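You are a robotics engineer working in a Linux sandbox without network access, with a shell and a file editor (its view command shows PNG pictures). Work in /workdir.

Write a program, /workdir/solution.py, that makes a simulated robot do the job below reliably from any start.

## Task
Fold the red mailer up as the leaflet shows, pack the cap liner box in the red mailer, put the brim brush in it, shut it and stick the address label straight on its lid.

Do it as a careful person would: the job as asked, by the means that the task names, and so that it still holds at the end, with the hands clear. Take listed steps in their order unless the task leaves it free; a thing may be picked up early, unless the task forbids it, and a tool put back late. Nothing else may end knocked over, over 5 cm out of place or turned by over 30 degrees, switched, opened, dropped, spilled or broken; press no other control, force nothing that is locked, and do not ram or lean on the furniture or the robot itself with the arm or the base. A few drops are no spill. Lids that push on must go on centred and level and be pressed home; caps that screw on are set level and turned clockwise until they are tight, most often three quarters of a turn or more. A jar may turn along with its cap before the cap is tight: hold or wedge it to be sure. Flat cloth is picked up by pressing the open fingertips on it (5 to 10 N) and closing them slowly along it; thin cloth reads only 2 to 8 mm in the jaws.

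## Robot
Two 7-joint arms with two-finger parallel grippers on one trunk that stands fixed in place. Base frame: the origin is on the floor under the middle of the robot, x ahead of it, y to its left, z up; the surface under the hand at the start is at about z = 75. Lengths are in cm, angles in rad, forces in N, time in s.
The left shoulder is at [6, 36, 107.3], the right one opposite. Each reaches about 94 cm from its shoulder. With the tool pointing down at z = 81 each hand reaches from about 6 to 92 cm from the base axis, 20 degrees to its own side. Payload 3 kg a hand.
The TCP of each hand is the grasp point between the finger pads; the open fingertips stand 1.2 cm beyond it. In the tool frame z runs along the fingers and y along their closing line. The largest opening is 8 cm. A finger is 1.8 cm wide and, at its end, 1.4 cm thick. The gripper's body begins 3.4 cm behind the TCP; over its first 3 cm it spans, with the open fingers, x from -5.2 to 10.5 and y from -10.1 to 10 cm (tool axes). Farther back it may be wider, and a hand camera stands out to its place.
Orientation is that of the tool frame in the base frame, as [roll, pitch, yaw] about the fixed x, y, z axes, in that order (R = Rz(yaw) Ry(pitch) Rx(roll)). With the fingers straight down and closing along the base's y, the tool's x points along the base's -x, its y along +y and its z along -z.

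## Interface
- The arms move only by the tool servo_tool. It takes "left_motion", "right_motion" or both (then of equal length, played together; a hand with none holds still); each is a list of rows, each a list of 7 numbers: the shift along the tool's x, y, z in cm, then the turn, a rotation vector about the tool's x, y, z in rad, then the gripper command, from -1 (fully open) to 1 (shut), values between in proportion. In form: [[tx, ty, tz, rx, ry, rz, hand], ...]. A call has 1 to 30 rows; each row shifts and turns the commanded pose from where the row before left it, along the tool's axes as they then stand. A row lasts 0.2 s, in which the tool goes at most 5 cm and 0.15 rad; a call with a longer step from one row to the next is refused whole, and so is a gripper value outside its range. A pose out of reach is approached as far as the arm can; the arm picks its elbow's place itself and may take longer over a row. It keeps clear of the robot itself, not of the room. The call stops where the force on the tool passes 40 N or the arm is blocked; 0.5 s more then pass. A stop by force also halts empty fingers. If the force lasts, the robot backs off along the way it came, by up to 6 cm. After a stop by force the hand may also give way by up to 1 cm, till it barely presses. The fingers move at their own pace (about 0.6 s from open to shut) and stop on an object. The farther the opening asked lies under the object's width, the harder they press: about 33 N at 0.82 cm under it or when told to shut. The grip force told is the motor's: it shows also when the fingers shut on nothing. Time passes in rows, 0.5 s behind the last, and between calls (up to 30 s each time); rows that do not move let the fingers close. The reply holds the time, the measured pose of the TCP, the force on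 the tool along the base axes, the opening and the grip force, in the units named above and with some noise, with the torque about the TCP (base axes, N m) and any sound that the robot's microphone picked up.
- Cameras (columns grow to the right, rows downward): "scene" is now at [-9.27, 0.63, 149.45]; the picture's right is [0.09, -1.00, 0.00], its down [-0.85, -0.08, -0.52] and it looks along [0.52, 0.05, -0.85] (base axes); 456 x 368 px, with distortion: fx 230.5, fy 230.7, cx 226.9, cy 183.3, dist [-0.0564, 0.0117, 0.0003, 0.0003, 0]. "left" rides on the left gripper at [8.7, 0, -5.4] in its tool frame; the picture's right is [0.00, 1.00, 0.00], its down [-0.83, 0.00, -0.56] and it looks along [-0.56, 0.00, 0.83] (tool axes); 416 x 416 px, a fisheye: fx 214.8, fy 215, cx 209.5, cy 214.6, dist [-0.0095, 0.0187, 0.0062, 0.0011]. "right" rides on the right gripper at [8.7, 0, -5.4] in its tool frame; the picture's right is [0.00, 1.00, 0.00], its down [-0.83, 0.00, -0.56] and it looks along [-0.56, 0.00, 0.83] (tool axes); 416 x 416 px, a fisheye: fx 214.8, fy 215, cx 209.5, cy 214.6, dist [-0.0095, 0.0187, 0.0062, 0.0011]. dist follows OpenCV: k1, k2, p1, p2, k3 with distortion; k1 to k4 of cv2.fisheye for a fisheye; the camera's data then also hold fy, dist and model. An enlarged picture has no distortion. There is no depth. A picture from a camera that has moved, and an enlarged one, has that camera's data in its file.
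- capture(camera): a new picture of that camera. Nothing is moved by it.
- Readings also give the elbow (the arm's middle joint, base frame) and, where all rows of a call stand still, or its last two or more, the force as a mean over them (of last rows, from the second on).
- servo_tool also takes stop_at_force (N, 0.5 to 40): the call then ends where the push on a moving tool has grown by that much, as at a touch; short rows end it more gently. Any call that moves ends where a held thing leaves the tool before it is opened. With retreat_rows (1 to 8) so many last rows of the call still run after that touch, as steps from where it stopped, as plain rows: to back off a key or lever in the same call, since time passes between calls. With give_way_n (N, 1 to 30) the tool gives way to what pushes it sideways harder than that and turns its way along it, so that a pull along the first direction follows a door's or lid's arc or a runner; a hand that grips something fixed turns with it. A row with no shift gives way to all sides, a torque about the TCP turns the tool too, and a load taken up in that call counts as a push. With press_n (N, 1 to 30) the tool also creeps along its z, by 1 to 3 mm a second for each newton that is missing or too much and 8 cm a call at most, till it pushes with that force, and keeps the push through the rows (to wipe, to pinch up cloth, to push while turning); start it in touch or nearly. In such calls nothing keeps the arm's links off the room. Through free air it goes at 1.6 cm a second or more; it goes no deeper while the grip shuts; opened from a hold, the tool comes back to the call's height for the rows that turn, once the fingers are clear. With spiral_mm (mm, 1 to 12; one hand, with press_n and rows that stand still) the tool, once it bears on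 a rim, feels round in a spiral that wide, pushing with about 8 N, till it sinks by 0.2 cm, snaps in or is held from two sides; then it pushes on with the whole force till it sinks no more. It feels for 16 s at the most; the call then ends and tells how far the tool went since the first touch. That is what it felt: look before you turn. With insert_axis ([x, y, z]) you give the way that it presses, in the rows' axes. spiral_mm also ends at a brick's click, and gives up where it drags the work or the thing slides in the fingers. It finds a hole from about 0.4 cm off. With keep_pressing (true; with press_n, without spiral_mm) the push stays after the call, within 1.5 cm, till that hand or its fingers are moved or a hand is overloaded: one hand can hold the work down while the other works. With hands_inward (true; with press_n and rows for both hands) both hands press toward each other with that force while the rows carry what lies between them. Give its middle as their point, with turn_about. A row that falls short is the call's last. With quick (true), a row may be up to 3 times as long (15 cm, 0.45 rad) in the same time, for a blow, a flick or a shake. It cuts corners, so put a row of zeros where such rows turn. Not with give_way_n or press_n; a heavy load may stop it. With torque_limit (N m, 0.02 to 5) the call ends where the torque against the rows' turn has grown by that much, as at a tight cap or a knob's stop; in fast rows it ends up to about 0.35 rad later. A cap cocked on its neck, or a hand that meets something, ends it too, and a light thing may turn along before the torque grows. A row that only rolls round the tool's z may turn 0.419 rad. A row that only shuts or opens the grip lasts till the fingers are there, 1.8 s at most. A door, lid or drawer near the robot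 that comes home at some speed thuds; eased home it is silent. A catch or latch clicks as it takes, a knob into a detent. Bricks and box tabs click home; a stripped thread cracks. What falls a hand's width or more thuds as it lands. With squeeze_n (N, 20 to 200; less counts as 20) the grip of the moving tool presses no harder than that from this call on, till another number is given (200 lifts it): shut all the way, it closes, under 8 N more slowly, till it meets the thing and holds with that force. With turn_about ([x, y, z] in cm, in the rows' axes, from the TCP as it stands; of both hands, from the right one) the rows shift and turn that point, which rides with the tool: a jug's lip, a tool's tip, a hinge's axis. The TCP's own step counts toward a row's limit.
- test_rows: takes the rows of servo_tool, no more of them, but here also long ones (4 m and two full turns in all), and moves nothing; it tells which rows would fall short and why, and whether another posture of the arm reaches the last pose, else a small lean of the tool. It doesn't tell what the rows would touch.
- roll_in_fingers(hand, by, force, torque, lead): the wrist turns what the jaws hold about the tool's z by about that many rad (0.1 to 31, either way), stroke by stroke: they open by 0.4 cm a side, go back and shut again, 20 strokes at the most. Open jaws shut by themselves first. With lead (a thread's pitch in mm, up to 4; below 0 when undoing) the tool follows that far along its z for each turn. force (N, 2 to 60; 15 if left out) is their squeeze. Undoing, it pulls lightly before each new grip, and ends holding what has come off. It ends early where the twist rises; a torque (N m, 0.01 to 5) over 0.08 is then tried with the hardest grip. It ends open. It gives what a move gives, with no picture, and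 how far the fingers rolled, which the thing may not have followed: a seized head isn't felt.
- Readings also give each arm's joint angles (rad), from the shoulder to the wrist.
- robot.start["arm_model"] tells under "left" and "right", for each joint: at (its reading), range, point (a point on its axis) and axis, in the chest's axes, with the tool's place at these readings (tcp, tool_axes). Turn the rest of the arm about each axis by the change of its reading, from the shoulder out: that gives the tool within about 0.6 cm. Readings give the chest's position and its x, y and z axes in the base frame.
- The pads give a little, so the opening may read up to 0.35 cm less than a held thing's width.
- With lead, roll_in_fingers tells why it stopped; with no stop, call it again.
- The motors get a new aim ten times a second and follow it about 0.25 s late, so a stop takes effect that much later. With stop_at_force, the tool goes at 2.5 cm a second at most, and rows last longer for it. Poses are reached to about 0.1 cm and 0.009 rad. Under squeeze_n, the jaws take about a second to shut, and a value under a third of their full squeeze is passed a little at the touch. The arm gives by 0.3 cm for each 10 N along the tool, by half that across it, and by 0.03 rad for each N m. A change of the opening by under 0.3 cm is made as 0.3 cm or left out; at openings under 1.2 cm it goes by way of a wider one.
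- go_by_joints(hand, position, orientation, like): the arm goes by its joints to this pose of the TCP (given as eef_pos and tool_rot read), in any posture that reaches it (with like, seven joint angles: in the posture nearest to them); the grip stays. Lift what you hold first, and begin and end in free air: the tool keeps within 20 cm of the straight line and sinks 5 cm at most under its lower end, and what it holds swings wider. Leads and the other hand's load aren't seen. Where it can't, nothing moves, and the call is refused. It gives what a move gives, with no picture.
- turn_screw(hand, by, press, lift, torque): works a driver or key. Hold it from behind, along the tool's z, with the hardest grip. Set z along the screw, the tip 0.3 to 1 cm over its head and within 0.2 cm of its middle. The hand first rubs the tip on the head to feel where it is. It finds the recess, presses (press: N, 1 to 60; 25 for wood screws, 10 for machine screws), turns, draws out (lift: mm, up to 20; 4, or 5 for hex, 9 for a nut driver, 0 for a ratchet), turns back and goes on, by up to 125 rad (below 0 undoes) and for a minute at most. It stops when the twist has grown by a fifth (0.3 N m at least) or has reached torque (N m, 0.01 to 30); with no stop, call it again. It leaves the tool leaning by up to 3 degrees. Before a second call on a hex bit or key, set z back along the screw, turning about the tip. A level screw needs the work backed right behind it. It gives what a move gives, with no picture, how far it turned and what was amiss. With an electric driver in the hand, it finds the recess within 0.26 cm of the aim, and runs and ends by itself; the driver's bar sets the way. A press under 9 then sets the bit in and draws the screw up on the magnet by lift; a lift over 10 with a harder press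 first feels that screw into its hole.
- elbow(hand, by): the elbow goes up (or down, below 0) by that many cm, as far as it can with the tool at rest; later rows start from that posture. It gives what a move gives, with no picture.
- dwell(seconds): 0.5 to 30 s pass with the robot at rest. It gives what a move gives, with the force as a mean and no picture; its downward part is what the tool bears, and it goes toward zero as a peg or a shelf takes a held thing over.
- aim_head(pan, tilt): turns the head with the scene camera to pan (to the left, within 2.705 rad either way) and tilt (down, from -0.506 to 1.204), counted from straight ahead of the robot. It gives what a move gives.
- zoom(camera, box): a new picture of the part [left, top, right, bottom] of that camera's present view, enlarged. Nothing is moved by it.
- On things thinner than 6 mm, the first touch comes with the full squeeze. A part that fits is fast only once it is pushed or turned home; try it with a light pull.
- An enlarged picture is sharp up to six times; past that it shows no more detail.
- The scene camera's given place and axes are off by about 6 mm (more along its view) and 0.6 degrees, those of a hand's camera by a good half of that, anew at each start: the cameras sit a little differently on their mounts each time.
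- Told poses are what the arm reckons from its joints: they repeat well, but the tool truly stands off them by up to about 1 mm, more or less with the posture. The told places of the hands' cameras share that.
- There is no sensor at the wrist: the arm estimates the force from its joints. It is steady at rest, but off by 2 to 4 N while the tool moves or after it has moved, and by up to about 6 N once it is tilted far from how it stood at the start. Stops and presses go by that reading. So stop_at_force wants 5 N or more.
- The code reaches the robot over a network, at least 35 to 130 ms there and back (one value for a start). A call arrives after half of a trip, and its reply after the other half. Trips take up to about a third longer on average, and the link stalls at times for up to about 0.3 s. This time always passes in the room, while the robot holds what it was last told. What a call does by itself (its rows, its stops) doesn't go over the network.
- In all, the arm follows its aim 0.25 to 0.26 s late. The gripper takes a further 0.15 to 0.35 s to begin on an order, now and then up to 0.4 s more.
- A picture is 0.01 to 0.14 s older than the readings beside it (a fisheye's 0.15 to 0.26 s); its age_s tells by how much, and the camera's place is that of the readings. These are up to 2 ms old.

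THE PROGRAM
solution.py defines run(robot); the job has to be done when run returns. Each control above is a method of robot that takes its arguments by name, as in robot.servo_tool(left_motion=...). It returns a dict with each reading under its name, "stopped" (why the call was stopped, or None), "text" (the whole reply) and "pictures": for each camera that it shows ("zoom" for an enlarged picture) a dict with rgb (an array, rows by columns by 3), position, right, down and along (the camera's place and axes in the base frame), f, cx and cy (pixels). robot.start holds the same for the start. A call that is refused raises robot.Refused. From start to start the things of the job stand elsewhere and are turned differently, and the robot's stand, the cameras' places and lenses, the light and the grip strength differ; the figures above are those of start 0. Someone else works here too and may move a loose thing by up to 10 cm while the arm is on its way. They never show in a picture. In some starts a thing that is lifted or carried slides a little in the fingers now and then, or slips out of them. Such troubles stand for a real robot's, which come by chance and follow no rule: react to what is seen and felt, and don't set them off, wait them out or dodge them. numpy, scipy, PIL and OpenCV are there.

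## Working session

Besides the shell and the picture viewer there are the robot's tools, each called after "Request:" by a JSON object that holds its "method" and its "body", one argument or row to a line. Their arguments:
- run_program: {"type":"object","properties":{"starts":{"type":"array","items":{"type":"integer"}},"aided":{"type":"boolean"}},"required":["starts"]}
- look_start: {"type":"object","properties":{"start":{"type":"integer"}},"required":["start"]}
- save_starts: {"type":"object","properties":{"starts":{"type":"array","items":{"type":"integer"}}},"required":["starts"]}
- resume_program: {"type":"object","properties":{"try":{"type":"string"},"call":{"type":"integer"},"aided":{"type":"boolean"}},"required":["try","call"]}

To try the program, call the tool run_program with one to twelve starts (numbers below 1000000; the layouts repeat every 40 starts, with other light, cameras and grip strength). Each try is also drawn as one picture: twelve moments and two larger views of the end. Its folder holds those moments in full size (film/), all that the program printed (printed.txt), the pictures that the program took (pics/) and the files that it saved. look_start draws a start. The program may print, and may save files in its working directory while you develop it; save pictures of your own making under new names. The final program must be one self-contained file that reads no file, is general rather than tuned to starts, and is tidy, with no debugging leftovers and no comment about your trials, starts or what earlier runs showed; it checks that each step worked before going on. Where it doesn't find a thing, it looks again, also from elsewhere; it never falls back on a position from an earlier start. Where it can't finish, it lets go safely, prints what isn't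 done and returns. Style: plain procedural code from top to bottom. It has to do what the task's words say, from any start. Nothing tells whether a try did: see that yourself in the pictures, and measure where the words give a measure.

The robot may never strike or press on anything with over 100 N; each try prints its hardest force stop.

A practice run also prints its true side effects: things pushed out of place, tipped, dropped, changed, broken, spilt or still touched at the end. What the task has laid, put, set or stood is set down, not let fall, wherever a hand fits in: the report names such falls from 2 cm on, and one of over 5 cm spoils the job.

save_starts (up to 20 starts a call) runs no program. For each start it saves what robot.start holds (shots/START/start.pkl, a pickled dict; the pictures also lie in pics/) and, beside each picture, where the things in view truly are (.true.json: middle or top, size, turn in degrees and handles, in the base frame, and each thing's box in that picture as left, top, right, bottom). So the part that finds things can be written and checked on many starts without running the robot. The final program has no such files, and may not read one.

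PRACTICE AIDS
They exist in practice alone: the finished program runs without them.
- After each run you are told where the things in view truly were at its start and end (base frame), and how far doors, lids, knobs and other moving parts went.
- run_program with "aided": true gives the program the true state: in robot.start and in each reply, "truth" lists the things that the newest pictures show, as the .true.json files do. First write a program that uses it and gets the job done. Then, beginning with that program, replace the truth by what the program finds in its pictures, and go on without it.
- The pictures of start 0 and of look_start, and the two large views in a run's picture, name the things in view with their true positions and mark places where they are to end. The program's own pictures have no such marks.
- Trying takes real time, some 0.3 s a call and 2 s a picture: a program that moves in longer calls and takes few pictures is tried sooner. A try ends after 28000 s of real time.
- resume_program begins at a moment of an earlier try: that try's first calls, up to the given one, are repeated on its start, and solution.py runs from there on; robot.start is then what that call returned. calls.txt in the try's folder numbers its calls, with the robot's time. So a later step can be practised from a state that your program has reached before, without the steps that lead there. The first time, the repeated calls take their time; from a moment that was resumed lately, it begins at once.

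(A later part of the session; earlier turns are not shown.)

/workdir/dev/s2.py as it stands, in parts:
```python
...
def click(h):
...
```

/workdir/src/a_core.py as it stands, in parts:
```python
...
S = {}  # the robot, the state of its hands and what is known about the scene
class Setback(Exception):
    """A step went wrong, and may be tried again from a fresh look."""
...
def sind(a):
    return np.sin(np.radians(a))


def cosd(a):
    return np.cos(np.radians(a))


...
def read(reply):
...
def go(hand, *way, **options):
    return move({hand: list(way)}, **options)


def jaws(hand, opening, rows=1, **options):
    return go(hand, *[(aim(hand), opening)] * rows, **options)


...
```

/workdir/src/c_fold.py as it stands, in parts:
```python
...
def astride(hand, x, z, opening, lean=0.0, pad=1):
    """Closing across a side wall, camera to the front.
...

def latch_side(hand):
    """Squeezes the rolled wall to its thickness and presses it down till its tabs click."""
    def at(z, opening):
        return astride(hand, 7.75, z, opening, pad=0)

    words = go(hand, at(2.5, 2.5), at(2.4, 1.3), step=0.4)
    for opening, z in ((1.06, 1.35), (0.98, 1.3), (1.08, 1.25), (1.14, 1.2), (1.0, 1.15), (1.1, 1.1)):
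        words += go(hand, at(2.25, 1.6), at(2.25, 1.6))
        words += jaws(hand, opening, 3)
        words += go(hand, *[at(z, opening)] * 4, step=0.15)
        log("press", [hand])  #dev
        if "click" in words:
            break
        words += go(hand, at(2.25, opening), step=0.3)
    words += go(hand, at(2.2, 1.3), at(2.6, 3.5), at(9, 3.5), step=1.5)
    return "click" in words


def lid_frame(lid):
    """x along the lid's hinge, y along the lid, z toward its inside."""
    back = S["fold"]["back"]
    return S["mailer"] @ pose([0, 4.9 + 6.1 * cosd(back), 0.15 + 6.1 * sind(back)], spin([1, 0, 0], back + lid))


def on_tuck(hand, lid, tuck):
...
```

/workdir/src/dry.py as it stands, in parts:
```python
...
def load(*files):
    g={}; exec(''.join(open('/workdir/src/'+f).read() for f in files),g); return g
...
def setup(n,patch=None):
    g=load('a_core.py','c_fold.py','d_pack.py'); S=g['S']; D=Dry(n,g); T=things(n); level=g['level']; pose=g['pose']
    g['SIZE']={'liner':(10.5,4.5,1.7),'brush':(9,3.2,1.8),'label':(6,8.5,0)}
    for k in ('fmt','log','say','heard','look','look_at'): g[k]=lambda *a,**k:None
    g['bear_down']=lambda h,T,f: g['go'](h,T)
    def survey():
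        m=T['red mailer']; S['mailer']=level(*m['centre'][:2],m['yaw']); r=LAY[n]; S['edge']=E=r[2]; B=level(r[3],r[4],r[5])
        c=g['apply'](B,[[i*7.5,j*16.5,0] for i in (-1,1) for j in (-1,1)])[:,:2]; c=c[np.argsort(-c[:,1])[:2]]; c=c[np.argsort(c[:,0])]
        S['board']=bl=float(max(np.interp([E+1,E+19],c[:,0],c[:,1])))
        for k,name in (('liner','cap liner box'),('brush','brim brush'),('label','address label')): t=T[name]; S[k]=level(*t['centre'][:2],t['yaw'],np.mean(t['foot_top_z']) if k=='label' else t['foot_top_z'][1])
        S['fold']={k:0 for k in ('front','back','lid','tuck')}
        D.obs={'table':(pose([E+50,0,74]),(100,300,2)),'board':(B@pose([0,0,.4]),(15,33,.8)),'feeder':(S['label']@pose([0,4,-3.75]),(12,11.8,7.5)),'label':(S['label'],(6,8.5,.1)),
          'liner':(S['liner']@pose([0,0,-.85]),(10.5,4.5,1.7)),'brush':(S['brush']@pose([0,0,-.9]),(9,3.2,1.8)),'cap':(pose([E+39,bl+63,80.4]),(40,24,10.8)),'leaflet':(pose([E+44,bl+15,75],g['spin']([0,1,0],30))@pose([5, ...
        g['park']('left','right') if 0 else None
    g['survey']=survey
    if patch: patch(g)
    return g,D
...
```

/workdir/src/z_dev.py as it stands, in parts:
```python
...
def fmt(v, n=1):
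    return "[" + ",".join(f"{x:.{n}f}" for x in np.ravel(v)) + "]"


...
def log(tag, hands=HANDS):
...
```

Request:
{"method": "run_program", "body": {
  "starts": [33,36,13],
  "aided": true
}}

```text
start 33: the program ran to its end; ended at 318 s after 142 calls; force stops 3, the hardest at 40 N; side effects: parcel front is still touched; parcel left side is still touched; parcel left inner is still touched; parcel left roll is still touched; picture: runs/080_start33/film.png
truly, at the start (base frame, cm): red mailer middle [63.9, 7.2, 75.1], turned -70.0 degrees; cap liner box middle [68.6, -24.7, 76.6], turned -94.0 degrees; red mailer inside top [64.3, 7.3, 75.3], turned -70.0 degrees; brim brush middle [61.2, -24.3, 76.7], turned -94.0 degrees; address label middle [79.7, -25.5, 83.3], turned -94.0 degrees; red mailer left back ear middle [67.8, 19.4, 75.1], turned to 0.0 degrees (shut 90.0, open 0.0); red mailer left wall top middle [58.8, 21.0, 75.1], turned to -0.0 degrees (shut 90.0, open 0.0); red mailer left inner wall middle [57.7, 24.1, 75.1], turned to -0.0 degrees (shut 90.0, open 0.0); red mailer left outer wall middle [60.0, 17.9, 75.1], turned to -0.0 degrees (shut 90.0, open 0.0); red mailer left lid wing middle [75.4, 21.4, 75.1], turned to 0.0 degrees (shut 90.0, open 0.0); red mailer left front ear middle [53.1, 14.0, 75.1], turned to -0.0 degrees (shut 90.0, open 0.0); red mailer back wall middle [71.4, 9.9, 75.1], turned to -0.0 degrees (shut 90.0, open 0.0); red mailer lid middle [78.7, 12.6, 75.1], turned to -0.0 degrees (shut 90.0, open 0.0); box lid middle [86.3, 45.8, 85.0], turned -88.0 degrees; red mailer front wall middle [56.5, 4.4, 75.1], turned to 0.0 degrees (shut 90.0, open 0.0); red mailer tuck flap middle [85.7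, 15.1, 75.1], turned to -0.0 degrees (shut 90.0, open 0.0)
truly, at the end (base frame, cm): red mailer middle [56.5, 2.4, 75.1], turned -90.0 degrees; cap liner box middle [68.6, -24.7, 76.6], turned -94.0 degrees; red mailer inside top [56.9, 2.4, 75.3], turned -90.0 degrees; brim brush middle [61.2, -24.3, 76.7], turned -94.0 degrees; address label middle [79.7, -25.5, 83.3], turned -94.0 degrees; red mailer left outer wall middle [56.5, 10.8, 78.2], turned to 89.8 degrees (shut 90.0, open 0.0); red mailer left inner wall middle [56.5, 10.0, 78.5], turned to 107.4 degrees (shut 90.0, open 0.0); red mailer left front ear middle [53.7, 10.4, 78.1], turned to 89.5 degrees (shut 90.0, open 0.0); red mailer left wall top middle [56.5, 10.5, 81.4], turned to 70.4 degrees (shut 90.0, open 0.0); red mailer right front ear middle [53.8, -5.7, 78.1], turned to 86.9 degrees (shut 90.0, open 0.0); red mailer left back ear middle [59.5, 10.5, 78.2], turned to 89.4 degrees (shut 90.0, open 0.0); red mailer front wall middle [51.6, 2.4, 78.2], turned to 89.7 degrees (shut 90.0, open 0.0); red mailer right outer wall middle [56.6, -8.7, 76.3], turned to 22.5 degrees (shut 90.0, open 0.0); red mailer right back ear middle [59.6, -5.8, 78.2], turned to 83.2 degrees (shut 90.0, open 0.0); red mailer back wall middle [61.7, 2.5, 78.2], turned to 85.0 degrees (shut 90.0, open 0.0); red mailer right wall top middle [56.6, -11.9, 77.6], turned to 1.2 degrees (shut 90.0, open 0.0)
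truly, parts that move: red mailer left back ear turns from 90 (shut) to 0 (open) degrees: 0 at the start, -37 to 148.6 on the way, 89.4 at the end; red mailer left wall top turns from 90 (shut) to 0 (open) degrees: -0 at the start, -0 to 95.2 on the way, 70.4 at the end; red mailer left inner wall turns from 90 (shut) to 0 (open) degrees: -0 at the start, -0 to 109.4 on the way, 107.4 at the end; red mailer left outer wall turns from 90 (shut) to 0 (open) degrees: -0 at the start, -0.8 to 90.4 on the way, 89.8 at the end; red mailer left lid wing turns from 90 (shut) to 0 (open) degrees: 0 at the start, 0 to 1.4 on the way, 0.3 at the end; red mailer left front ear turns from 90 (shut) to 0 (open) degrees: -0 at the start, -22.1 to 149.7 on the way, 89.5 at the end; red mailer back wall turns from 90 (shut) to 0 (open) degrees: -0 at the start, -0 to 151.2 on the way, 85 at the end; red mailer lid turns from 90 (shut) to 0 (open) degrees: -0 at the start, -0 to 12.9 on the way, 1.4 at the end

start 36: the program ran to its end; ended at 324 s after 154 calls; force stops 0; side effects: parcel flap is still touched; picture: runs/080_start36/film.png
truly, at the start (base frame, cm): red mailer middle [56.3, 17.3, 75.1], turned -58.0 degrees; cap liner box middle [69.4, -17.5, 76.6], turned 90.0 degrees; red mailer inside top [56.6, 17.5, 75.3], turned -58.0 degrees; brim brush middle [76.9, -17.5, 76.7], turned 90.0 degrees; address label middle [58.3, -17.6, 83.3], turned 90.0 degrees; label feeder middle [54.3, -17.6, 79.5], turned 90.0 degrees; parcel board middle [63.9, -17.6, 75.4], turned 90.0 degrees; red mailer left outer wall middle [50.3, 27.0, 75.1], turned to -0.0 degrees (shut 90.0, open 0.0); red mailer left front ear middle [44.3, 21.8, 75.1], turned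 to -0.0 degrees (shut 90.0, open 0.0); red mailer left wall top middle [48.5, 29.9, 75.1], turned to -0.0 degrees (shut 90.0, open 0.0); red mailer front wall middle [49.5, 13.1, 75.1], turned to 0.0 degrees (shut 90.0, open 0.0); red mailer left back ear middle [57.6, 30.0, 75.1], turned to 0.0 degrees (shut 90.0, open 0.0); red mailer left inner wall middle [46.8, 32.7, 75.1], turned to -0.0 degrees (shut 90.0, open 0.0); red mailer back wall middle [63.1, 21.4, 75.1], turned to -0.0 degrees (shut 90.0, open 0.0); red mailer left lid wing middle [64.7, 33.5, 75.1], turned to 0.0 degrees (shut 90.0, open 0.0); red mailer right front ear middle [54.9, 4.5, 75.1], turned to -0.0 degrees (shut 90.0, open 0.0)
truly, at the end (base frame, cm): red mailer middle [52.0, 20.9, 75.2], turned -108.0 degrees; cap liner box middle [69.4, -17.5, 76.6], turned 90.0 degrees; red mailer inside top [52.4, 20.8, 75.3], turned -108.0 degrees; brim brush middle [76.9, -17.5, 76.7], turned 90.0 degrees; address label middle [58.3, -17.6, 83.3], turned 90.0 degrees; red mailer tuck flap middle [56.6, 19.3, 93.5], turned to -0.4 degrees (shut 90.0, open 0.0); red mailer lid middle [56.6, 19.3, 86.0], turned to 1.2 degrees (shut 90.0, open 0.0); red mailer left lid wing middle [59.5, 28.3, 86.1], turned to 0.2 degrees (shut 90.0, open 0.0); red mailer left wall top middle [54.4, 28.5, 81.4], turned to 85.6 degrees (shut 90.0, open 0.0); red mailer right lid wing middle [53.7, 10.4, 86.0], turned to 0.1 degrees (shut 90.0, open 0.0); red mailer back wall middle [56.7, 19.4, 78.3], turned to 89.4 degrees (shut 90.0, open 0.0); red mailer left back ear middle [57.1, 27.7, 78.2], turned to 89.4 degrees (shut 90.0, open 0.0); red mailer left inner wall middle [54.3, 28.2, 78.4], turned to 93.7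 degrees (shut 90.0, open 0.0); red mailer left outer wall middle [54.5, 28.8, 78.3], turned to 89.5 degrees (shut 90.0, open 0.0); red mailer right wall top middle [49.5, 13.2, 81.3], turned to 82.4 degrees (shut 90.0, open 0.0); red mailer left front ear middle [51.8, 29.4, 78.2], turned to 89.4 degrees (shut 90.0, open 0.0)
truly, parts that move: red mailer left outer wall turns from 90 (shut) to 0 (open) degrees: -0 at the start, -1.1 to 90.4 on the way, 89.5 at the end; red mailer left front ear turns from 90 (shut) to 0 (open) degrees: -0 at the start, -22.2 to 151.4 on the way, 89.4 at the end; red mailer left wall top turns from 90 (shut) to 0 (open) degrees: -0 at the start, -0.1 to 96.3 on the way, 85.6 at the end; red mailer front wall turns from 90 (shut) to 0 (open) degrees: 0 at the start, 0 to 146.3 on the way, 89.7 at the end; red mailer left back ear turns from 90 (shut) to 0 (open) degrees: 0 at the start, -38.2 to 149.3 on the way, 89.4 at the end; red mailer left inner wall turns from 90 (shut) to 0 (open) degrees: -0 at the start, -0 to 100.9 on the way, 93.7 at the end; red mailer back wall turns from 90 (shut) to 0 (open) degrees: -0 at the start, -0 to 151.5 on the way, 89.4 at the end; red mailer left lid wing turns from 90 (shut) to 0 (open) degrees: 0 at the start, 0 to 1.4 on the way, 0.2 at the end

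start 13: the program ran to its end; ended at 365 s after 162 calls; force stops 1, the hardest at 40 N; side effects: parcel flap is still touched; picture: runs/080_start13/film.png
truly, at the start (base frame, cm): red mailer middle [55.5, 21.4, 75.1], turned -93.0 degrees; cap liner box middle [57.3, -14.8, 76.6], turned 179.0 degrees; red mailer inside top [55.9, 21.4, 75.3], turned -93.0 degrees; brim brush middle [57.4, -7.3, 76.7], turned 179.0 degrees; address label middle [57.2, -25.9, 83.3], turned 179.0 degrees; red mailer back wall middle [63.5, 20.9, 75.1], turned to -0.0 degrees (shut 90.0, open 0.0); red mailer front wall middle [47.6, 21.8, 75.1], turned to 0.0 degrees (shut 90.0, open 0.0); label feeder middle [57.1, -29.9, 79.5], turned 179.0 degrees; red mailer left outer wall middle [56.1, 32.8, 75.1], turned to -0.0 degrees (shut 90.0, open 0.0); red mailer left back ear middle [63.9, 31.1, 75.1], turned to 0.0 degrees (shut 90.0, open 0.0); red mailer left front ear middle [48.3, 31.9, 75.1], turned to -0.0 degrees (shut 90.0, open 0.0); red mailer right outer wall middle [54.9, 10.0, 75.1], turned to -0.0 degrees (shut 90.0, open 0.0); red mailer right back ear middle [62.7, 10.8, 75.1], turned to 0.0 degrees (shut 90.0, open 0.0); red mailer left wall top middle [56.3, 36.1, 75.1], turned to -0.0 degrees (shut 90.0, open 0.0); red mailer right front ear middle [47.1, 11.7, 75.1], turned to -0.0 degrees (shut 90.0, open 0.0); parcel board middle [57.2, -20.3, 75.4], turned 179.0 degrees
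truly, at the end (base frame, cm): red mailer middle [52.0, 23.2, 75.2], turned -89.0 degrees; cap liner box middle [57.3, -14.8, 76.6], turned 179.0 degrees; red mailer inside top [52.4, 23.2, 75.3], turned -89.0 degrees; brim brush middle [57.4, -7.3, 76.7], turned 179.0 degrees; address label middle [57.2, -25.9, 83.3], turned 179.0 degrees; red mailer tuck flap middle [56.6, 23.3, 93.4], turned to -0.5 degrees (shut 90.0, open 0.0); red mailer lid middle [56.8, 23.3, 86.0], turned to 2.1 degrees (shut 90.0, open 0.0); red mailer left lid wing middle [56.6, 32.7, 86.0], turned to 0.5 degrees (shut 90.0, open 0.0); red mailer left wall top middle [51.9, 31.2, 81.3], turned to 90.4 degrees (shut 90.0, open 0.0); red mailer right lid wing middle [57.0, 13.9, 86.0], turned to 0.1 degrees (shut 90.0, open 0.0); red mailer back wall middle [57.0, 23.3, 78.2], turned to 89.7 degrees (shut 90.0, open 0.0); red mailer left back ear middle [54.7, 31.3, 78.1], turned to 89.4 degrees (shut 90.0, open 0.0); red mailer left inner wall middle [51.9, 30.8, 78.3], turned to 88.9 degrees (shut 90.0, open 0.0); red mailer left outer wall middle [51.9, 31.6, 78.3], turned to 89.5 degrees (shut 90.0, open 0.0); red mailer left front ear middle [49.1, 31.2, 78.1], turned to 89.4 degrees (shut 90.0, open 0.0); red mailer right wall top middle [52.2, 15.2, 81.3], turned to 85.7 degrees (shut 90.0, open 0.0)
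truly, parts that move: red mailer back wall turns from 90 (shut) to 0 (open) degrees: -0 at the start, -0.1 to 153.5 on the way, 89.7 at the end; red mailer front wall turns from 90 (shut) to 0 (open) degrees: 0 at the start, 0 to 146.7 on the way, 89.3 at the end; red mailer left outer wall turns from 90 (shut) to 0 (open) degrees: -0 at the start, -1.2 to 90.4 on the way, 89.5 at the end; red mailer left back ear turns from 90 (shut) to 0 (open) degrees: 0 at the start, -45.3 to 146.5 on the way, 89.4 at the end; red mailer left front ear turns from 90 (shut) to 0 (open) degrees: -0 at the start, -23.5 to 148.5 on the way, 89.4 at the end; red mailer right outer wall turns from 90 (shut) to 0 (open) degrees: -0 at the start, -0.5 to 90.4 on the way, 89.5 at the end; red mailer right back ear turns from 90 (shut) to 0 (open) degrees: 0 at the start, -45.3 to 143.1 on the way, 89.4 at the end; red mailer left wall top turns from 90 (shut) to 0 (open) degrees: -0 at the start, -0 to 97.6 on the way, 90.4 at the end
```

```bash
cd /workdir; ./ll 3 "\[B|\[F|STOP|SETB|CLICK|>>|cage|press|ears|look.*[FB]=" | sed -E 's/R\[[^]]*\] f\[[^]]*\] w[0-9.]* d/d/' | cut -c1-125
```

```text
== 080_start13 162 365.3 s dw
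[look] #38 d[0.00,0.21]0.0 F=50 
[B] #46 L[1.5,1.5,3.1] f[-5,9,27] w6.99 d[-0.03,-0.09]0.0 B=146 Lb=-18 Rb=-18 
[B] #47 L[1.5,1.2,2.6] f[-2,4,16] w6.99 d[-0.03,-0.09]0.0 B=154 Lb=-45 Rb=-45 
[look] #50 d[0.00,0.00]0.0 B=88 Lb=-22 Rb=-22 
[F] #52 L[1.5,-1.5,3.3] f[-2,-11,19] w6.94 d[-0.02,0.54]-1.0 F=142 Lf=-7 Rf=-7 
[look] #58 d[0.01,0.32]-1.0 F=86 Lf=-10 Rf=-10 
[ears] #74 d[-0.20,0.00]0.0 B=84 Rf=86 Rb=82 
[look] #85 d[0.00,0.00]0.0 F=86 lid=1 Ro=23 Rt=1 Ri=1 
[ears] #101 L[-18.6,1.8,5.3] f[2,-0,0] w7.98 d[0.00,0.00]0.0 Lf=84 Lb=84 
[look] #111 d[-0.10,0.00]0.0 B=86 lid=3 tuck=11 Lf=84 Lo=29 Lt=1 Li=1 
[cage] #115 L[-7.2,-1.1,3.3] f[3,1,1] w2.67 d[0.00,0.00]0.0 Lf=90 Lb=89 Lo=90 Lt=98 Li=53 
[press] #119 L[-7.9,-1.1,2.0] f[-0,-1,14] w1.11 d[0.00,-0.10]0.0 Lt=70 Li=108 
[press] #123 L[-7.9,-1.0,2.0] f[-1,-3,18] w1.04 d[0.10,0.00]0.0 
[press] #127 L[-7.9,-1.1,2.0] f[-0,-6,18] w1.16 d[0.10,0.00]0.0 
[press] #131 L[-7.8,-1.0,2.0] f[0,-3,17] w1.16 d[0.10,0.00]0.0 
  STOP 134 stopped in row 3 (right hand): the force on the tool passed its limit at 40 N (the readings are from after the
  >> 136 heard: click
[press] #136 L[-7.7,-1.0,1.8] f[-1,-2,15] w1.06 d[0.20,0.00]0.0 Lt=90 Li=89 
CLICK True
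[look] #143 d[0.13,0.10]1.0 B=88 tuck=1 
[cage] #151 d[0.01,0.30]-0.0 tuck=-1 Rf=89 Rb=89 Ro=89 Rt=98 Ri=51 
[press] #155 d[-0.19,0.50]-0.0 lid=4 Rt=70 Ri=109 
  >> 159 heard: click
[press] #159 d[-0.19,0.40]-0.0 Rt=85 Ri=94 
CLICK True
[SETBACK end] #162 L[-3.6,4.6,19.0] f[1,1,0] w0.28 d[0.00,-0.00]-0.0 
== 080_start33 142 317.8 s se
[look] #39 d[0.10,0.18]0.0 F=50 
[B] #47 L[1.5,1.5,3.2] f[-5,10,24] w7.02 d[-0.09,0.03]1.0 B=146 Lb=-17 Rb=-17 
[B] #48 L[1.5,1.3,2.8] f[-3,6,17] w7.02 d[-0.09,0.03]1.0 B=151 Lb=-37 Rb=-37 
[look] #51 d[-0.09,0.03]1.0 B=87 Rb=-16 
[F] #53 L[1.7,-1.5,3.4] f[0,-9,19] w7.02 d[0.09,0.50]-1.0 F=142 Lf=-7 Rf=-7 
[look] #59 d[0.11,0.28]-1.0 F=86 Lf=-9 Lb=-16 Rf=-9 
[ears] #75 d[0.00,0.00]0.0 Rf=87 Rb=83 
[look] #86 d[0.10,-0.10]0.0 F=86 Ro=23 Rt=1 Ri=1 
[ears] #102 L[-18.4,1.8,5.4] f[1,0,0] w7.94 d[0.00,0.00]0.0 Lf=86 Lb=84 
[look] #112 d[0.00,0.10]0.0 B=86 tuck=10 Lo=31 Lt=1 Li=1 
[cage] #116 L[-7.1,-1.1,3.4] f[-2,0,5] w2.73 d[0.00,-0.10]0.0 Lf=89 Lb=91 Lo=90 Lt=95 Li=54 
[press] #120 L[-7.7,-1.0,2.3] f[-3,-3,21] w1.45 d[-0.10,-0.10]0.0 Lt=72 Li=100 
[press] #124 L[-7.8,-1.0,2.0] f[-4,-5,18] w1.1 d[0.00,-0.10]0.0 Lb=90 Lt=70 Li=108 
[press] #128 L[-7.7,-1.1,2.0] f[-5,-3,18] w1.21 d[0.10,-0.10]0.0 
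[press] #132 L[-7.7,-1.0,2.0] f[-4,-5,18] w1.23 d[0.10,-0.10]0.0 Li=106 
  STOP 136 stopped in row 5 (left hand): the force on the tool passed its limit at 40 N (the readings are from after the 
[press] #137 L[-7.7,-1.0,2.0] f[-4,-3,17] w1.08 d[0.20,-0.10]0.0 Li=108 
  STOP 141 stopped in row 8 (left hand): the force on the tool passed its limit at 40 N (the readings are from after the 
  STOP 142 stopped in row 9 (left hand): the force on the tool passed its limit at 40 N (the readings are from after the 
[SETBACK a hand could not go its way] #142 L[-7.7,-1.1,2.0] f[-1,-5,14] w1.1 d[0.20,-0.20]0.0 
== 080_start36 154 323.7 s dw
[look] #40 d[-0.03,0.22]0.0 F=50 lid=1 
[B] #48 L[1.5,1.5,3.2] f[-3,11,22] w6.98 d[-0.03,-0.09]1.0 B=146 Lb=-17 Rb=-17 
[B] #49 L[1.5,1.2,2.7] f[-2,6,14] w6.98 d[-0.03,-0.09]1.0 B=152 Lb=-38 Rb=-38 
[look] #52 d[0.00,0.00]1.0 B=87 Lb=-17 Rb=-17 
[F] #54 L[1.5,-1.6,3.4] f[-1,-11,18] w6.99 d[0.01,0.32]-1.0 F=142 Lf=-7 Rf=-7 
[look] #60 d[0.07,0.19]-1.0 F=86 Lf=-9 Rf=-9 
[look] #70 d[0.00,0.10]0.0 F=86 
[ears] #85 d[0.00,0.00]0.0 B=83 Rf=85 Rb=82 
[look] #96 d[0.00,0.00]0.0 F=86 Ro=22 Rt=1 Ri=1 
[ears] #112 L[-18.5,1.9,5.4] f[1,2,-2] w8.0 d[0.00,0.00]0.0 Lf=86 Lb=84 
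[look] #122 d[-0.10,0.10]0.0 B=86 tuck=11 Lo=29 Lt=1 Li=1 
[cage] #126 L[-7.2,-1.1,3.3] f[-1,-1,3] w2.72 d[0.00,-0.10]0.0 Lf=90 Lb=92 Lo=90 Lt=96 Li=53 
  STOP 129 stopped in row 2 (left hand): the held thing left the tool; the commanded pose is now the measured one
  >> 131 heard: click
[press] #131 L[-7.8,-1.2,1.8] f[-4,-2,12] w1.09 d[0.20,0.00]0.0 Lb=90 Lt=85 Li=94 
CLICK True
[cage] #146 d[-0.22,0.35]-0.0 B=89 tuck=-1 Rf=90 Rb=90 Ro=90 Rt=99 Ri=60 
  >> 149 heard: click
  STOP 149 stopped in row 2 (right hand): the held thing left the tool; the commanded pose is now the measured one
[press] #151 d[-0.22,0.35]-0.0 Rt=81 Ri=98 
CLICK True
[SETBACK end] #154 L[-3.4,4.8,19.1] f[-1,0,-2] w0.29 d[0.00,-0.00]-0.0 
11:34:40
```

```bash
cd /workdir; cat > lat <<'E'
#!/usr/bin/env python3
import sys,glob,pickle,numpy as np
g={}; exec(open('/workdir/src/a_core.py').read()+open('/workdir/src/z_dev.py').read(),g); fmt=g['fmt']; sind=g['sind']; cosd=g['cosd']
f=open(glob.glob(f'/workdir/runs/{sys.argv[1]}*/tape.pkl')[0],'rb'); h={'l':'left','r':'right'}[sys.argv[4]]
for i in range(int(sys.argv[3])+1):
    try: name,kw,r=pickle.load(f)
    except EOFError: break
    g['take_truth'](r)
    if i<int(sys.argv[2]) or name in('capture','zoom'): continue
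    a=g['true_folds'](); o,t,n=(a[h+' '+k] for k in('outer','top','inner'))
    x=8.32+6.11*cosd(o)+.67*cosd(o+t)+6.35*cosd(o+t+n); z=.15+6.11*sind(o)+.67*sind(o+t)+6.35*sind(o+t+n)
    Fi=np.linalg.inv(g['true_mailer']()); T=g['pose'](r[h+'_eef_pos'],g['Rotation'].from_euler('xyz',r[h+'_tool_rot']).as_matrix())
    m=kw.get(h+'_motion')
    print(i,f"cmd{(1-m[-1][6])*4:.2f}" if m else name,f"w{r[h+'_width']} g{r[h+'_gripper_force']}",fmt((Fi@T@[0,0,1.2,1])[:3],2),fmt(Fi[:3,:3]@r[h+'_wrist_force'],0),f"o{o} t{t} i{n} F{a['front']:.0f} B{a['back']:.0f} tab {x:.2f},{z:.2f}",'CLICK'*('click' in r['text']),'stop'*bool(r['stopped']))
E
chmod +x lat; ./lat 080_start13 115 137 l; echo; ./lat 080_start36 126 131 l; echo;  ./lat 080_start36 146 151 r; ./lat 077_start32 188 194 l
```

```text
115 cmd2.70 w2.67 g1.0 [-7.24,-1.09,3.31] [3,1,1] o89.9 t97.6 i52.8 F90 B86 tab 4.52,0.66  
116 cmd1.30 w1.13 g11.3 [-7.89,-1.08,2.79] [-1,0,6] o90.1 t68.9 i107.4 F90 B86 tab 7.29,0.16  
117 cmd1.60 w1.62 g0.7 [-7.80,-1.01,2.32] [3,1,0] o89.3 t74.2 i98.1 F90 B86 tab 6.82,0.17  
118 cmd1.06 w1.09 g2.2 [-7.93,-1.01,2.32] [0,2,-0] o89.8 t70.4 i107.5 F90 B86 tab 7.46,0.14  
119 cmd1.06 w1.11 g3.2 [-7.92,-0.95,1.99] [-0,-1,14] o89.8 t70.4 i107.5 F90 B86 tab 7.46,0.14  
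120 cmd1.06 w1.08 g2.3 [-7.92,-1.12,2.33] [2,2,-2] o89.8 t70.3 i107.6 F91 B85 tab 7.46,0.14  
121 cmd1.60 w1.58 g0.2 [-7.90,-1.13,2.30] [2,1,-0] o89.8 t70.0 i107.9 F91 B85 tab 7.46,0.15  
122 cmd0.98 w1.02 g2.3 [-7.93,-1.12,2.29] [1,2,-1] o89.9 t70.1 i108.7 F90 B85 tab 7.56,0.14  
123 cmd0.98 w1.04 g2.7 [-7.97,-1.03,2.00] [-1,-3,18] o89.9 t70.2 i108.5 F90 B85 tab 7.55,0.14  
124 cmd0.98 w1.02 g2.6 [-7.91,-1.02,2.22] [2,1,-0] o89.9 t70.1 i108.6 F91 B85 tab 7.55,0.14  
125 cmd1.60 w1.62 g0.0 [-7.85,-1.10,2.29] [2,0,0] o89.8 t69.6 i109.0 F91 B85 tab 7.54,0.15  
126 cmd1.08 w1.13 g0.7 [-7.87,-1.10,2.28] [2,0,-0] o89.9 t69.6 i109.0 F91 B85 tab 7.54,0.15  
127 cmd1.08 w1.16 g1.1 [-7.98,-1.10,2.01] [-0,-6,18] o89.8 t70.4 i108.0 F90 B85 tab 7.51,0.14  
128 cmd1.08 w1.13 g0.1 [-7.96,-1.14,2.31] [2,1,-0] o89.8 t69.8 i108.6 F90 B85 tab 7.51,0.15  
129 cmd1.60 w1.62 g0.1 [-7.96,-1.15,2.31] [2,1,-1] o89.8 t69.7 i108.5 F90 B85 tab 7.49,0.15  
130 cmd1.14 w1.13 g0.2 [-7.96,-1.16,2.31] [2,1,-0] o89.8 t69.7 i108.4 F90 B85 tab 7.48,0.15  
131 cmd1.14 w1.16 g1.5 [-7.94,-1.01,1.99] [0,-3,17] o89.8 t70.6 i107.5 F90 B85 tab 7.48,0.14  
132 cmd1.14 w1.13 g0.1 [-7.99,-1.14,2.23] [2,0,-1] o89.8 t70.0 i107.9 F90 B85 tab 7.46,0.15  
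133 cmd1.60 w1.62 g0.0 [-7.99,-1.15,2.24] [2,0,-0] o89.8 t69.9 i107.9 F90 B85 tab 7.45,0.15  
134 cmd1.00 w0.92 g12.6 [-8.03,-1.10,2.26] [4,0,-1] o90.0 t69.7 i110.4 F90 B85 tab 7.70,0.14  stop
135 cmd1.00 w0.92 g13.3 [-8.04,-1.07,2.24] [-1,1,1] o90.0 t69.4 i110.6 F90 B85 tab 7.69,0.15  
136 cmd1.00 w1.06 g1.3 [-7.92,-1.03,1.78] [-1,-2,15] o90.4 t90.5 i88.8 F90 B87 tab 7.57,-0.10 CLICK 
137 cmd3.50 w3.47 g0.0 [-7.84,-1.19,8.95] [1,1,0] o89.5 t90.5 i88.9 F90 B87 tab 7.58,-0.09  

126 cmd2.70 w2.72 g1.5 [-7.18,-1.04,3.27] [-1,-1,3] o89.8 t96.3 i53.3 F90 B85 tab 4.44,0.72  
127 cmd1.30 w1.7 g23.1 [-7.55,-1.07,2.59] [0,0,7] o90.3 t78.5 i89.0 F90 B86 tab 6.29,0.18  
128 cmd1.60 w1.73 g5.8 [-7.64,-1.06,2.51] [-2,-2,9] o89.2 t79.6 i89.1 F90 B86 tab 6.42,0.18  
129 cmd1.06 w1.02 g0.5 [-7.98,-1.08,2.23] [-2,1,-1] o89.7 t78.3 i100.9 F90 B86 tab 7.57,0.05  stop
130 cmd1.06 w1.06 g0.8 [-8.02,-1.14,2.22] [-3,1,-0] o90.0 t78.3 i100.9 F90 B86 tab 7.58,0.05  
131 cmd1.06 w1.09 g3.1 [-7.98,-1.15,1.82] [-4,-2,12] o90.2 t85.3 i94.0 F90 B87 tab 7.58,-0.04 CLICK 

146 cmd2.70 w2.11 g9.8 [7.43,-1.55,3.32] [10,-1,7] o90.3 t98.6 i60.3 F90 B89 tab 5.37,0.22  
147 cmd1.30 w1.74 g25.7 [7.52,-1.44,2.64] [-1,-0,5] o90.3 t79.8 i87.0 F90 B89 tab 6.21,0.19  
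148 cmd1.60 w1.71 g7.5 [7.67,-1.48,2.63] [-2,-3,9] o89.9 t79.1 i88.9 F90 B89 tab 6.34,0.18  
149 cmd1.06 w1.34 g0.0 [7.96,-1.46,2.58] [0,-1,0] o89.6 t80.0 i99.2 F90 B89 tab 7.57,0.03 CLICK stop
150 cmd1.06 w1.06 g0.2 [8.01,-1.57,2.24] [-3,-1,1] o89.6 t80.2 i99.1 F90 B89 tab 7.58,0.03  
151 cmd1.06 w1.1 g2.6 [7.91,-1.53,1.90] [3,-1,12] o90.2 t80.8 i98.5 F90 B89 tab 7.58,0.02  
188 cmd2.70 w2.58 g2.7 [-7.15,-1.17,3.33] [-2,-0,6] o90.4 t95.0 i56.4 F90 B85 tab 4.61,0.60  
189 cmd1.30 w1.68 g19.3 [-7.53,-1.22,2.61] [-0,-1,6] o90.4 t77.5 i90.6 F90 B85 tab 6.36,0.18  
190 cmd1.60 w1.73 g4.9 [-7.55,-1.21,2.58] [-0,-1,9] o89.9 t78.6 i89.7 F90 B85 tab 6.38,0.18  
191 cmd1.06 w1.33 g0.0 [-7.96,-1.14,2.58] [1,1,1] o89.7 t74.0 i105.0 F90 B85 tab 7.56,0.10  stop
192 cmd1.06 w1.06 g1.0 [-7.88,-1.13,2.24] [-2,0,1] o89.9 t76.7 i102.4 F90 B85 tab 7.57,0.07  
193 cmd1.06 w1.1 g2.5 [-7.94,-1.08,1.86] [-3,-1,14] o90.1 t83.6 i95.7 F90 B87 tab 7.58,-0.02 CLICK 
194 cmd3.50 w3.52 g0.0 [-7.84,-1.16,8.95] [-0,1,1] o89.6 t83.8 i95.5 F90 B87 tab 7.58,-0.01  
```

```bash
cd /workdir/src; python - <<'E'
s=open('c_fold.py').read()
a=s.index('def latch_side(hand):'); b=s.index('def lid_frame')
s=s[:a]+'''def latch_side(hand):
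    """Squeezes the rolled wall to its thickness and presses it down till its tabs click.

    Tabs that rest on the lip of their slots drop in at a firm squeeze under the palm.
    """
    def at(z, opening):
        return astride(hand, 7.85, z, opening, pad=0)

    words = go(hand, at(2.5, 2.5), at(2.4, 1.3), step=0.4)
    for z in (1.5, 1.4, 1.3, 1.3):
        words += go(hand, at(2.25, 1.6), at(2.25, 1.6))
        words += jaws(hand, 1.04, 3)
        words += go(hand, *[at(z, 1.04)] * 3, step=0.15)
        log("press", [hand])  #dev
        if "click" not in words:
            words += jaws(hand, 0.7, 3) + jaws(hand, 1.3, 3)
        if "click" in words:
            break
        words += go(hand, at(2.25, 1.3), step=0.3)
    words += go(hand, at(2.2, 1.3), at(2.6, 3.5), at(9, 3.5), step=1.5)
    return "click" in words


'''+s[b:]
open('c_fold.py','w').write(s)
E
cat > /tmp/x.py <<'E'
REPLAY=("080_start33", 116)
def prepare_lid():
    raise Setback("end")
PICS=False
E
./mk /tmp/x.py
```

```text
(no output)
```

Request:
{"method": "resume_program", "body": {
  "try": "080_start33",
  "call": 116,
  "aided": true
}}

```text
start 33: the program ran to its end; ended at 348 s after 40 calls; force stops 0; side effects: parcel flap is still touched; picture: runs/081_start33/film.png
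truly, at the start (base frame, cm): red mailer middle [63.9, 7.2, 75.1], turned -70.0 degrees; cap liner box middle [68.6, -24.7, 76.6], turned -94.0 degrees; red mailer inside top [64.3, 7.3, 75.3], turned -70.0 degrees; brim brush middle [61.2, -24.3, 76.7], turned -94.0 degrees; address label middle [79.7, -25.5, 83.3], turned -94.0 degrees; red mailer left back ear middle [67.8, 19.4, 75.1], turned to 0.0 degrees (shut 90.0, open 0.0); red mailer left wall top middle [58.8, 21.0, 75.1], turned to -0.0 degrees (shut 90.0, open 0.0); red mailer left inner wall middle [57.7, 24.1, 75.1], turned to -0.0 degrees (shut 90.0, open 0.0); red mailer left outer wall middle [60.0, 17.9, 75.1], turned to -0.0 degrees (shut 90.0, open 0.0); red mailer left lid wing middle [75.4, 21.4, 75.1], turned to 0.0 degrees (shut 90.0, open 0.0); red mailer left front ear middle [53.1, 14.0, 75.1], turned to -0.0 degrees (shut 90.0, open 0.0); red mailer back wall middle [71.4, 9.9, 75.1], turned to -0.0 degrees (shut 90.0, open 0.0); red mailer lid middle [78.7, 12.6, 75.1], turned to -0.0 degrees (shut 90.0, open 0.0); box lid middle [86.3, 45.8, 85.0], turned -88.0 degrees; red mailer front wall middle [56.5, 4.4, 75.1], turned to 0.0 degrees (shut 90.0, open 0.0); red mailer tuck flap middle [85.7, 15.1, 75.1], turned to -0.0 degrees (shut 90.0, open 0.0)
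truly, at the end (base frame, cm): red mailer middle [56.7, 12.6, 75.2], turned -83.0 degrees; cap liner box middle [68.6, -24.7, 76.6], turned -94.0 degrees; red mailer inside top [57.1, 12.6, 75.4], turned -83.0 degrees; brim brush middle [61.2, -24.3, 76.7], turned -94.0 degrees; address label middle [79.7, -25.5, 83.3], turned -94.0 degrees; red mailer tuck flap middle [61.9, 13.2, 93.4], turned to -0.4 degrees (shut 90.0, open 0.0); red mailer lid middle [61.8, 13.2, 86.0], turned to 0.5 degrees (shut 90.0, open 0.0); red mailer left lid wing middle [60.6, 22.5, 86.0], turned to 0.3 degrees (shut 90.0, open 0.0); red mailer left wall top middle [55.8, 20.5, 81.4], turned to 81.1 degrees (shut 90.0, open 0.0); red mailer right lid wing middle [63.0, 3.9, 86.0], turned to 0.1 degrees (shut 90.0, open 0.0); red mailer back wall middle [61.7, 13.2, 78.2], turned to 89.8 degrees (shut 90.0, open 0.0); red mailer left back ear middle [58.5, 20.9, 78.1], turned to 89.4 degrees (shut 90.0, open 0.0); red mailer left inner wall middle [55.8, 20.2, 78.5], turned to 98.1 degrees (shut 90.0, open 0.0); red mailer left outer wall middle [55.8, 20.9, 78.3], turned to 89.6 degrees (shut 90.0, open 0.0); red mailer right wall top middle [57.8, 4.6, 81.4], turned to 85.4 degrees (shut 90.0, open 0.0); red mailer left front ear middle [53.0, 20.2, 78.2], turned to 89.4 degrees (shut 90.0, open 0.0)
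truly, parts that move: red mailer left back ear turns from 90 (shut) to 0 (open) degrees: 0 at the start, -37 to 148.6 on the way, 89.4 at the end; red mailer left wall top turns from 90 (shut) to 0 (open) degrees: -0 at the start, -0 to 95.2 on the way, 81.1 at the end; red mailer left inner wall turns from 90 (shut) to 0 (open) degrees: -0 at the start, -0 to 99.3 on the way, 98.1 at the end; red mailer left outer wall turns from 90 (shut) to 0 (open) degrees: -0 at the start, -0.8 to 90.4 on the way, 89.6 at the end; red mailer left lid wing turns from 90 (shut) to 0 (open) degrees: 0 at the start, 0 to 1.4 on the way, 0.3 at the end; red mailer left front ear turns from 90 (shut) to 0 (open) degrees: -0 at the start, -22.1 to 149.7 on the way, 89.4 at the end; red mailer back wall turns from 90 (shut) to 0 (open) degrees: -0 at the start, -0 to 151.2 on the way, 89.8 at the end; red mailer lid turns from 90 (shut) to 0 (open) degrees: -0 at the start, -0.8 to 12.9 on the way, 0.5 at the end
```

```bash
cd /workdir; ./ll 1 "STOP|SETB|CLICK|>>|cage" | cut -c1-100; R=$(ls runs | tail -1); ./lat $R 116 126 l; ./lat $R 137 160 r
```

```text
== 081_start33 156 348.1 s dw
[cage] #116 L[-7.1,-1.1,3.4] f[-2,0,5] w2.73 d[0.00,-0.10]0.0 Lf=89 Lb=91 Lo=90 Lt=95 Li=54 
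  >> 121 heard: click
CLICK True
[cage] #137 R[7.2,-1.0,3.3] f[3,-0,5] w2.73 d[-0.06,0.31]0.0 Rf=89 Rb=89 Ro=89 Rt=98 Ri=51 
  >> 152 heard: click
CLICK True
[SETBACK end] #156 L[-3.5,5.2,19.1] f[0,1,-1] w0.29 R[19.1,-5.2,21.0] f[-0,1,-0] w3.48 d[0.00,0.00]0
11:52:46
116 cmd2.70 w2.73 g1.3 [-7.11,-0.95,3.36] [-2,0,5] o89.5 t95.2 i54.1 F90 B85 tab 4.42,0.77  
117 cmd1.30 w1.78 g16.0 [-7.55,-1.04,2.69] [3,-1,8] o89.6 t82.4 i84.2 F90 B85 tab 6.18,0.19  
118 cmd1.60 w1.85 g7.6 [-7.59,-1.03,2.67] [1,-3,12] o89.0 t84.2 i82.4 F89 B85 tab 6.18,0.19  
119 cmd1.04 w1.43 g16.5 [-7.67,-0.99,2.66] [-2,-3,13] o90.4 t72.9 i98.5 F89 B85 tab 6.73,0.17  
120 cmd1.04 w1.43 g16.0 [-7.66,-0.97,2.55] [-3,-7,26] o90.4 t72.5 i99.3 F89 B85 tab 6.78,0.17  
121 cmd0.70 w0.95 g12.9 [-7.96,-0.92,2.26] [-2,-2,18] o90.3 t81.1 i99.2 F89 B88 tab 7.69,0.01 CLICK 
122 cmd1.30 w1.25 g0.0 [-7.98,-0.86,2.25] [1,-1,0] o89.6 t81.1 i98.2 F89 B88 tab 7.58,0.02  
123 cmd3.50 w3.54 g0.0 [-7.82,-1.16,9.01] [-0,0,0] o89.6 t81.1 i98.2 F89 B88 tab 7.58,0.02  
124 cmd3.50 w3.54 g0.0 [-18.94,-4.98,21.11] [1,1,1] o89.6 t81.1 i98.2 F90 B88 tab 7.58,0.02  
125 servo_tool w3.54 g0.0 [-9.50,-3.55,21.08] [0,-1,1] o89.6 t81.1 i98.2 F90 B88 tab 7.58,0.02  
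126 servo_tool w3.54 g0.0 [-9.49,-3.56,21.05] [0,-1,1] o89.6 t81.1 i98.2 F90 B88 tab 7.58,0.02  
137 cmd2.70 w2.73 g1.9 [7.30,-1.36,3.34] [3,-0,5] o89.0 t98.3 i51.4 F90 B89 tab 4.46,0.75  
138 cmd1.30 w1.91 g17.3 [7.65,-1.53,2.66] [-2,-1,5] o89.4 t87.1 i77.6 F90 B89 tab 5.98,0.19  
139 cmd1.60 w1.94 g12.4 [7.63,-1.49,2.63] [-2,-0,8] o89.6 t86.6 i78.2 F90 B89 tab 5.99,0.19  
140 cmd1.04 w1.72 g26.1 [7.63,-1.48,2.64] [1,-2,9] o90.4 t79.2 i88.0 F90 B89 tab 6.25,0.18  
141 cmd1.04 w1.69 g25.1 [7.65,-1.46,2.62] [3,-5,23] o90.4 t78.6 i88.9 F90 B89 tab 6.29,0.18  
142 cmd0.70 w1.69 g24.8 [7.66,-1.46,2.62] [3,-5,24] o90.4 t78.5 i89.0 F90 B89 tab 6.29,0.18  
143 cmd1.30 w1.34 g0.6 [7.91,-1.47,2.70] [1,-1,-1] o89.9 t69.7 i108.9 F90 B89 tab 7.54,0.15  
144 cmd1.30 w1.32 g0.0 [7.97,-1.38,2.32] [0,1,-1] o89.6 t70.1 i105.9 F90 B90 tab 7.25,0.16  
145 cmd1.60 w1.61 g0.0 [7.97,-1.38,2.32] [0,1,-1] o89.6 t70.1 i105.8 F90 B90 tab 7.24,0.16  
146 cmd1.04 w1.08 g2.5 [8.09,-1.39,2.30] [1,1,-0] o90.0 t70.0 i108.1 F90 B90 tab 7.48,0.14  
147 cmd1.04 w1.1 g2.4 [8.03,-1.41,2.00] [2,1,10] o89.8 t70.3 i107.8 F90 B90 tab 7.48,0.14  
148 cmd0.70 w1.06 g14.3 [8.05,-1.41,2.00] [3,-0,12] o90.0 t70.2 i108.0 F90 B90 tab 7.49,0.14  
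149 cmd1.30 w1.32 g0.1 [7.99,-1.41,2.01] [1,0,0] o89.7 t74.3 i104.8 F90 B90 tab 7.57,0.10  
150 cmd1.30 w1.32 g0.0 [7.97,-1.47,2.26] [1,0,-2] o89.6 t80.3 i98.9 F90 B90 tab 7.57,0.03  
151 cmd1.60 w1.63 g0.2 [7.96,-1.47,2.28] [1,0,-2] o89.6 t80.3 i98.9 F90 B90 tab 7.57,0.03  
152 cmd1.04 w1.06 g0.9 [8.09,-1.49,2.26] [2,0,-2] o89.6 t80.3 i98.9 F90 B90 tab 7.57,0.03 CLICK 
153 cmd1.04 w1.1 g2.2 [8.04,-1.51,1.84] [3,-3,12] o89.9 t85.0 i94.3 F90 B90 tab 7.57,-0.03  
154 cmd3.50 w3.48 g0.1 [7.97,-1.47,8.98] [1,1,-1] o89.6 t85.4 i93.9 F90 B90 tab 7.57,-0.03  
155 cmd3.50 w3.48 g0.2 [19.11,-5.32,21.05] [0,1,-1] o89.6 t85.4 i93.9 F90 B90 tab 7.57,-0.03  
156 dwell w3.48 g0.1 [19.11,-5.22,21.03] [-0,1,-0] o89.6 t85.4 i93.9 F90 B90 tab 7.57,-0.03  
```

```bash
cd /workdir/src; python - <<'E'
s=open('c_fold.py').read()
a=s.index('def latch_side(hand):'); b=s.index('def lid_frame')
s=s[:a]+'''def latch_side(hand):
    """Squeezes the rolled wall to its thickness and presses it down till its tabs click.

    The fingers rise as they squeeze, so that the tabs do not jam on the base.
    """
    def at(z, opening):
        return astride(hand, 7.9, z, opening, pad=0)

    words = go(hand, at(2.3, 2.6), at(2.3, 2.1), step=0.4)
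    for _ in range(5):
        words += go(hand, at(2.8, 1.4), *[at(3.1, 0.75)] * 4, step=0.12)
        if S["width"][hand] < 1.2:
            words += go(hand, *[at(1.5, 0.75)] * 2, step=0.15)
        log("press", [hand])  #dev
        words += jaws(hand, 1.3, 4)
        if "click" in words:
            break
        words += go(hand, at(2.3, 1.3), at(2.3, 1.6), step=0.3)
    words += go(hand, at(2.2, 1.3), at(2.6, 3.5), at(9, 3.5), step=1.5)
    return "click" in words


'''+s[b:]
open('c_fold.py','w').write(s)
E
./mk /tmp/x.py
```

```text
(no output)
```

Request:
{"method": "resume_program", "body": {
  "try": "080_start33",
  "call": 116,
  "aided": true
}}

```text
start 33: the program ran to its end; ended at 331 s after 26 calls; force stops 0; side effects: parcel flap is still touched; picture: runs/082_start33/film.png
truly, at the start (base frame, cm): red mailer middle [63.9, 7.2, 75.1], turned -70.0 degrees; cap liner box middle [68.6, -24.7, 76.6], turned -94.0 degrees; red mailer inside top [64.3, 7.3, 75.3], turned -70.0 degrees; brim brush middle [61.2, -24.3, 76.7], turned -94.0 degrees; address label middle [79.7, -25.5, 83.3], turned -94.0 degrees; red mailer left back ear middle [67.8, 19.4, 75.1], turned to 0.0 degrees (shut 90.0, open 0.0); red mailer left wall top middle [58.8, 21.0, 75.1], turned to -0.0 degrees (shut 90.0, open 0.0); red mailer left inner wall middle [57.7, 24.1, 75.1], turned to -0.0 degrees (shut 90.0, open 0.0); red mailer left outer wall middle [60.0, 17.9, 75.1], turned to -0.0 degrees (shut 90.0, open 0.0); red mailer left lid wing middle [75.4, 21.4, 75.1], turned to 0.0 degrees (shut 90.0, open 0.0); red mailer left front ear middle [53.1, 14.0, 75.1], turned to -0.0 degrees (shut 90.0, open 0.0); red mailer back wall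 middle [71.4, 9.9, 75.1], turned to -0.0 degrees (shut 90.0, open 0.0); red mailer lid middle [78.7, 12.6, 75.1], turned to -0.0 degrees (shut 90.0, open 0.0); box lid middle [86.3, 45.8, 85.0], turned -88.0 degrees; red mailer front wall middle [56.5, 4.4, 75.1], turned to 0.0 degrees (shut 90.0, open 0.0); red mailer tuck flap middle [85.7, 15.1, 75.1], turned to -0.0 degrees (shut 90.0, open 0.0)
truly, at the end (base frame, cm): red mailer middle [56.9, 12.6, 75.2], turned -83.0 degrees; cap liner box middle [68.6, -24.7, 76.6], turned -94.0 degrees; red mailer inside top [57.3, 12.6, 75.3], turned -83.0 degrees; brim brush middle [61.2, -24.3, 76.7], turned -94.0 degrees; address label middle [79.7, -25.5, 83.3], turned -94.0 degrees; red mailer tuck flap middle [61.8, 13.2, 93.4], turned to -0.9 degrees (shut 90.0, open 0.0); red mailer lid middle [61.8, 13.2, 86.0], turned to 0.3 degrees (shut 90.0, open 0.0); red mailer left lid wing middle [60.6, 22.5, 86.0], turned to 0.3 degrees (shut 90.0, open 0.0); red mailer left wall top middle [56.0, 20.5, 81.3], turned to 80.9 degrees (shut 90.0, open 0.0); red mailer right lid wing middle [63.0, 3.8, 86.0], turned to 0.1 degrees (shut 90.0, open 0.0); red mailer back wall middle [61.8, 13.2, 78.2], turned to 90.1 degrees (shut 90.0, open 0.0); red mailer left inner wall middle [56.0, 20.2, 78.4], turned to 98.3 degrees (shut 90.0, open 0.0); red mailer left outer wall middle [55.9, 20.9, 78.2], turned to 89.6 degrees (shut 90.0, open 0.0); red mailer left front ear middle [53.2, 20.2, 78.1], turned to 89.4 degrees (shut 90.0, open 0.0); red mailer right wall top middle [58.0, 4.6, 81.3], turned to 79.5 degrees (shut 90.0, open 0.0); red mailer front wall middle [52.1, 12.0, 78.2], turned to 89.8 degrees (shut 90.0,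 open 0.0)
truly, parts that move: red mailer left back ear turns from 90 (shut) to 0 (open) degrees: 0 at the start, 0 to 91.3 on the way, 89.4 at the end; red mailer left wall top turns from 90 (shut) to 0 (open) degrees: -0 at the start, -0 to 96 on the way, 80.9 at the end; red mailer left inner wall turns from 90 (shut) to 0 (open) degrees: -0 at the start, -0 to 109.5 on the way, 98.3 at the end; red mailer left outer wall turns from 90 (shut) to 0 (open) degrees: -0 at the start, -0 to 90.3 on the way, 89.6 at the end; red mailer left lid wing turns from 90 (shut) to 0 (open) degrees: 0 at the start, 0 to 0.4 on the way, 0.3 at the end; red mailer left front ear turns from 90 (shut) to 0 (open) degrees: -0 at the start, -0 to 89.8 on the way, 89.4 at the end; red mailer back wall turns from 90 (shut) to 0 (open) degrees: -0 at the start, -0 to 90.1 on the way, 90.1 at the end; red mailer lid turns from 90 (shut) to 0 (open) degrees: -0 at the start, -0.1 to 3.3 on the way, 0.3 at the end
```

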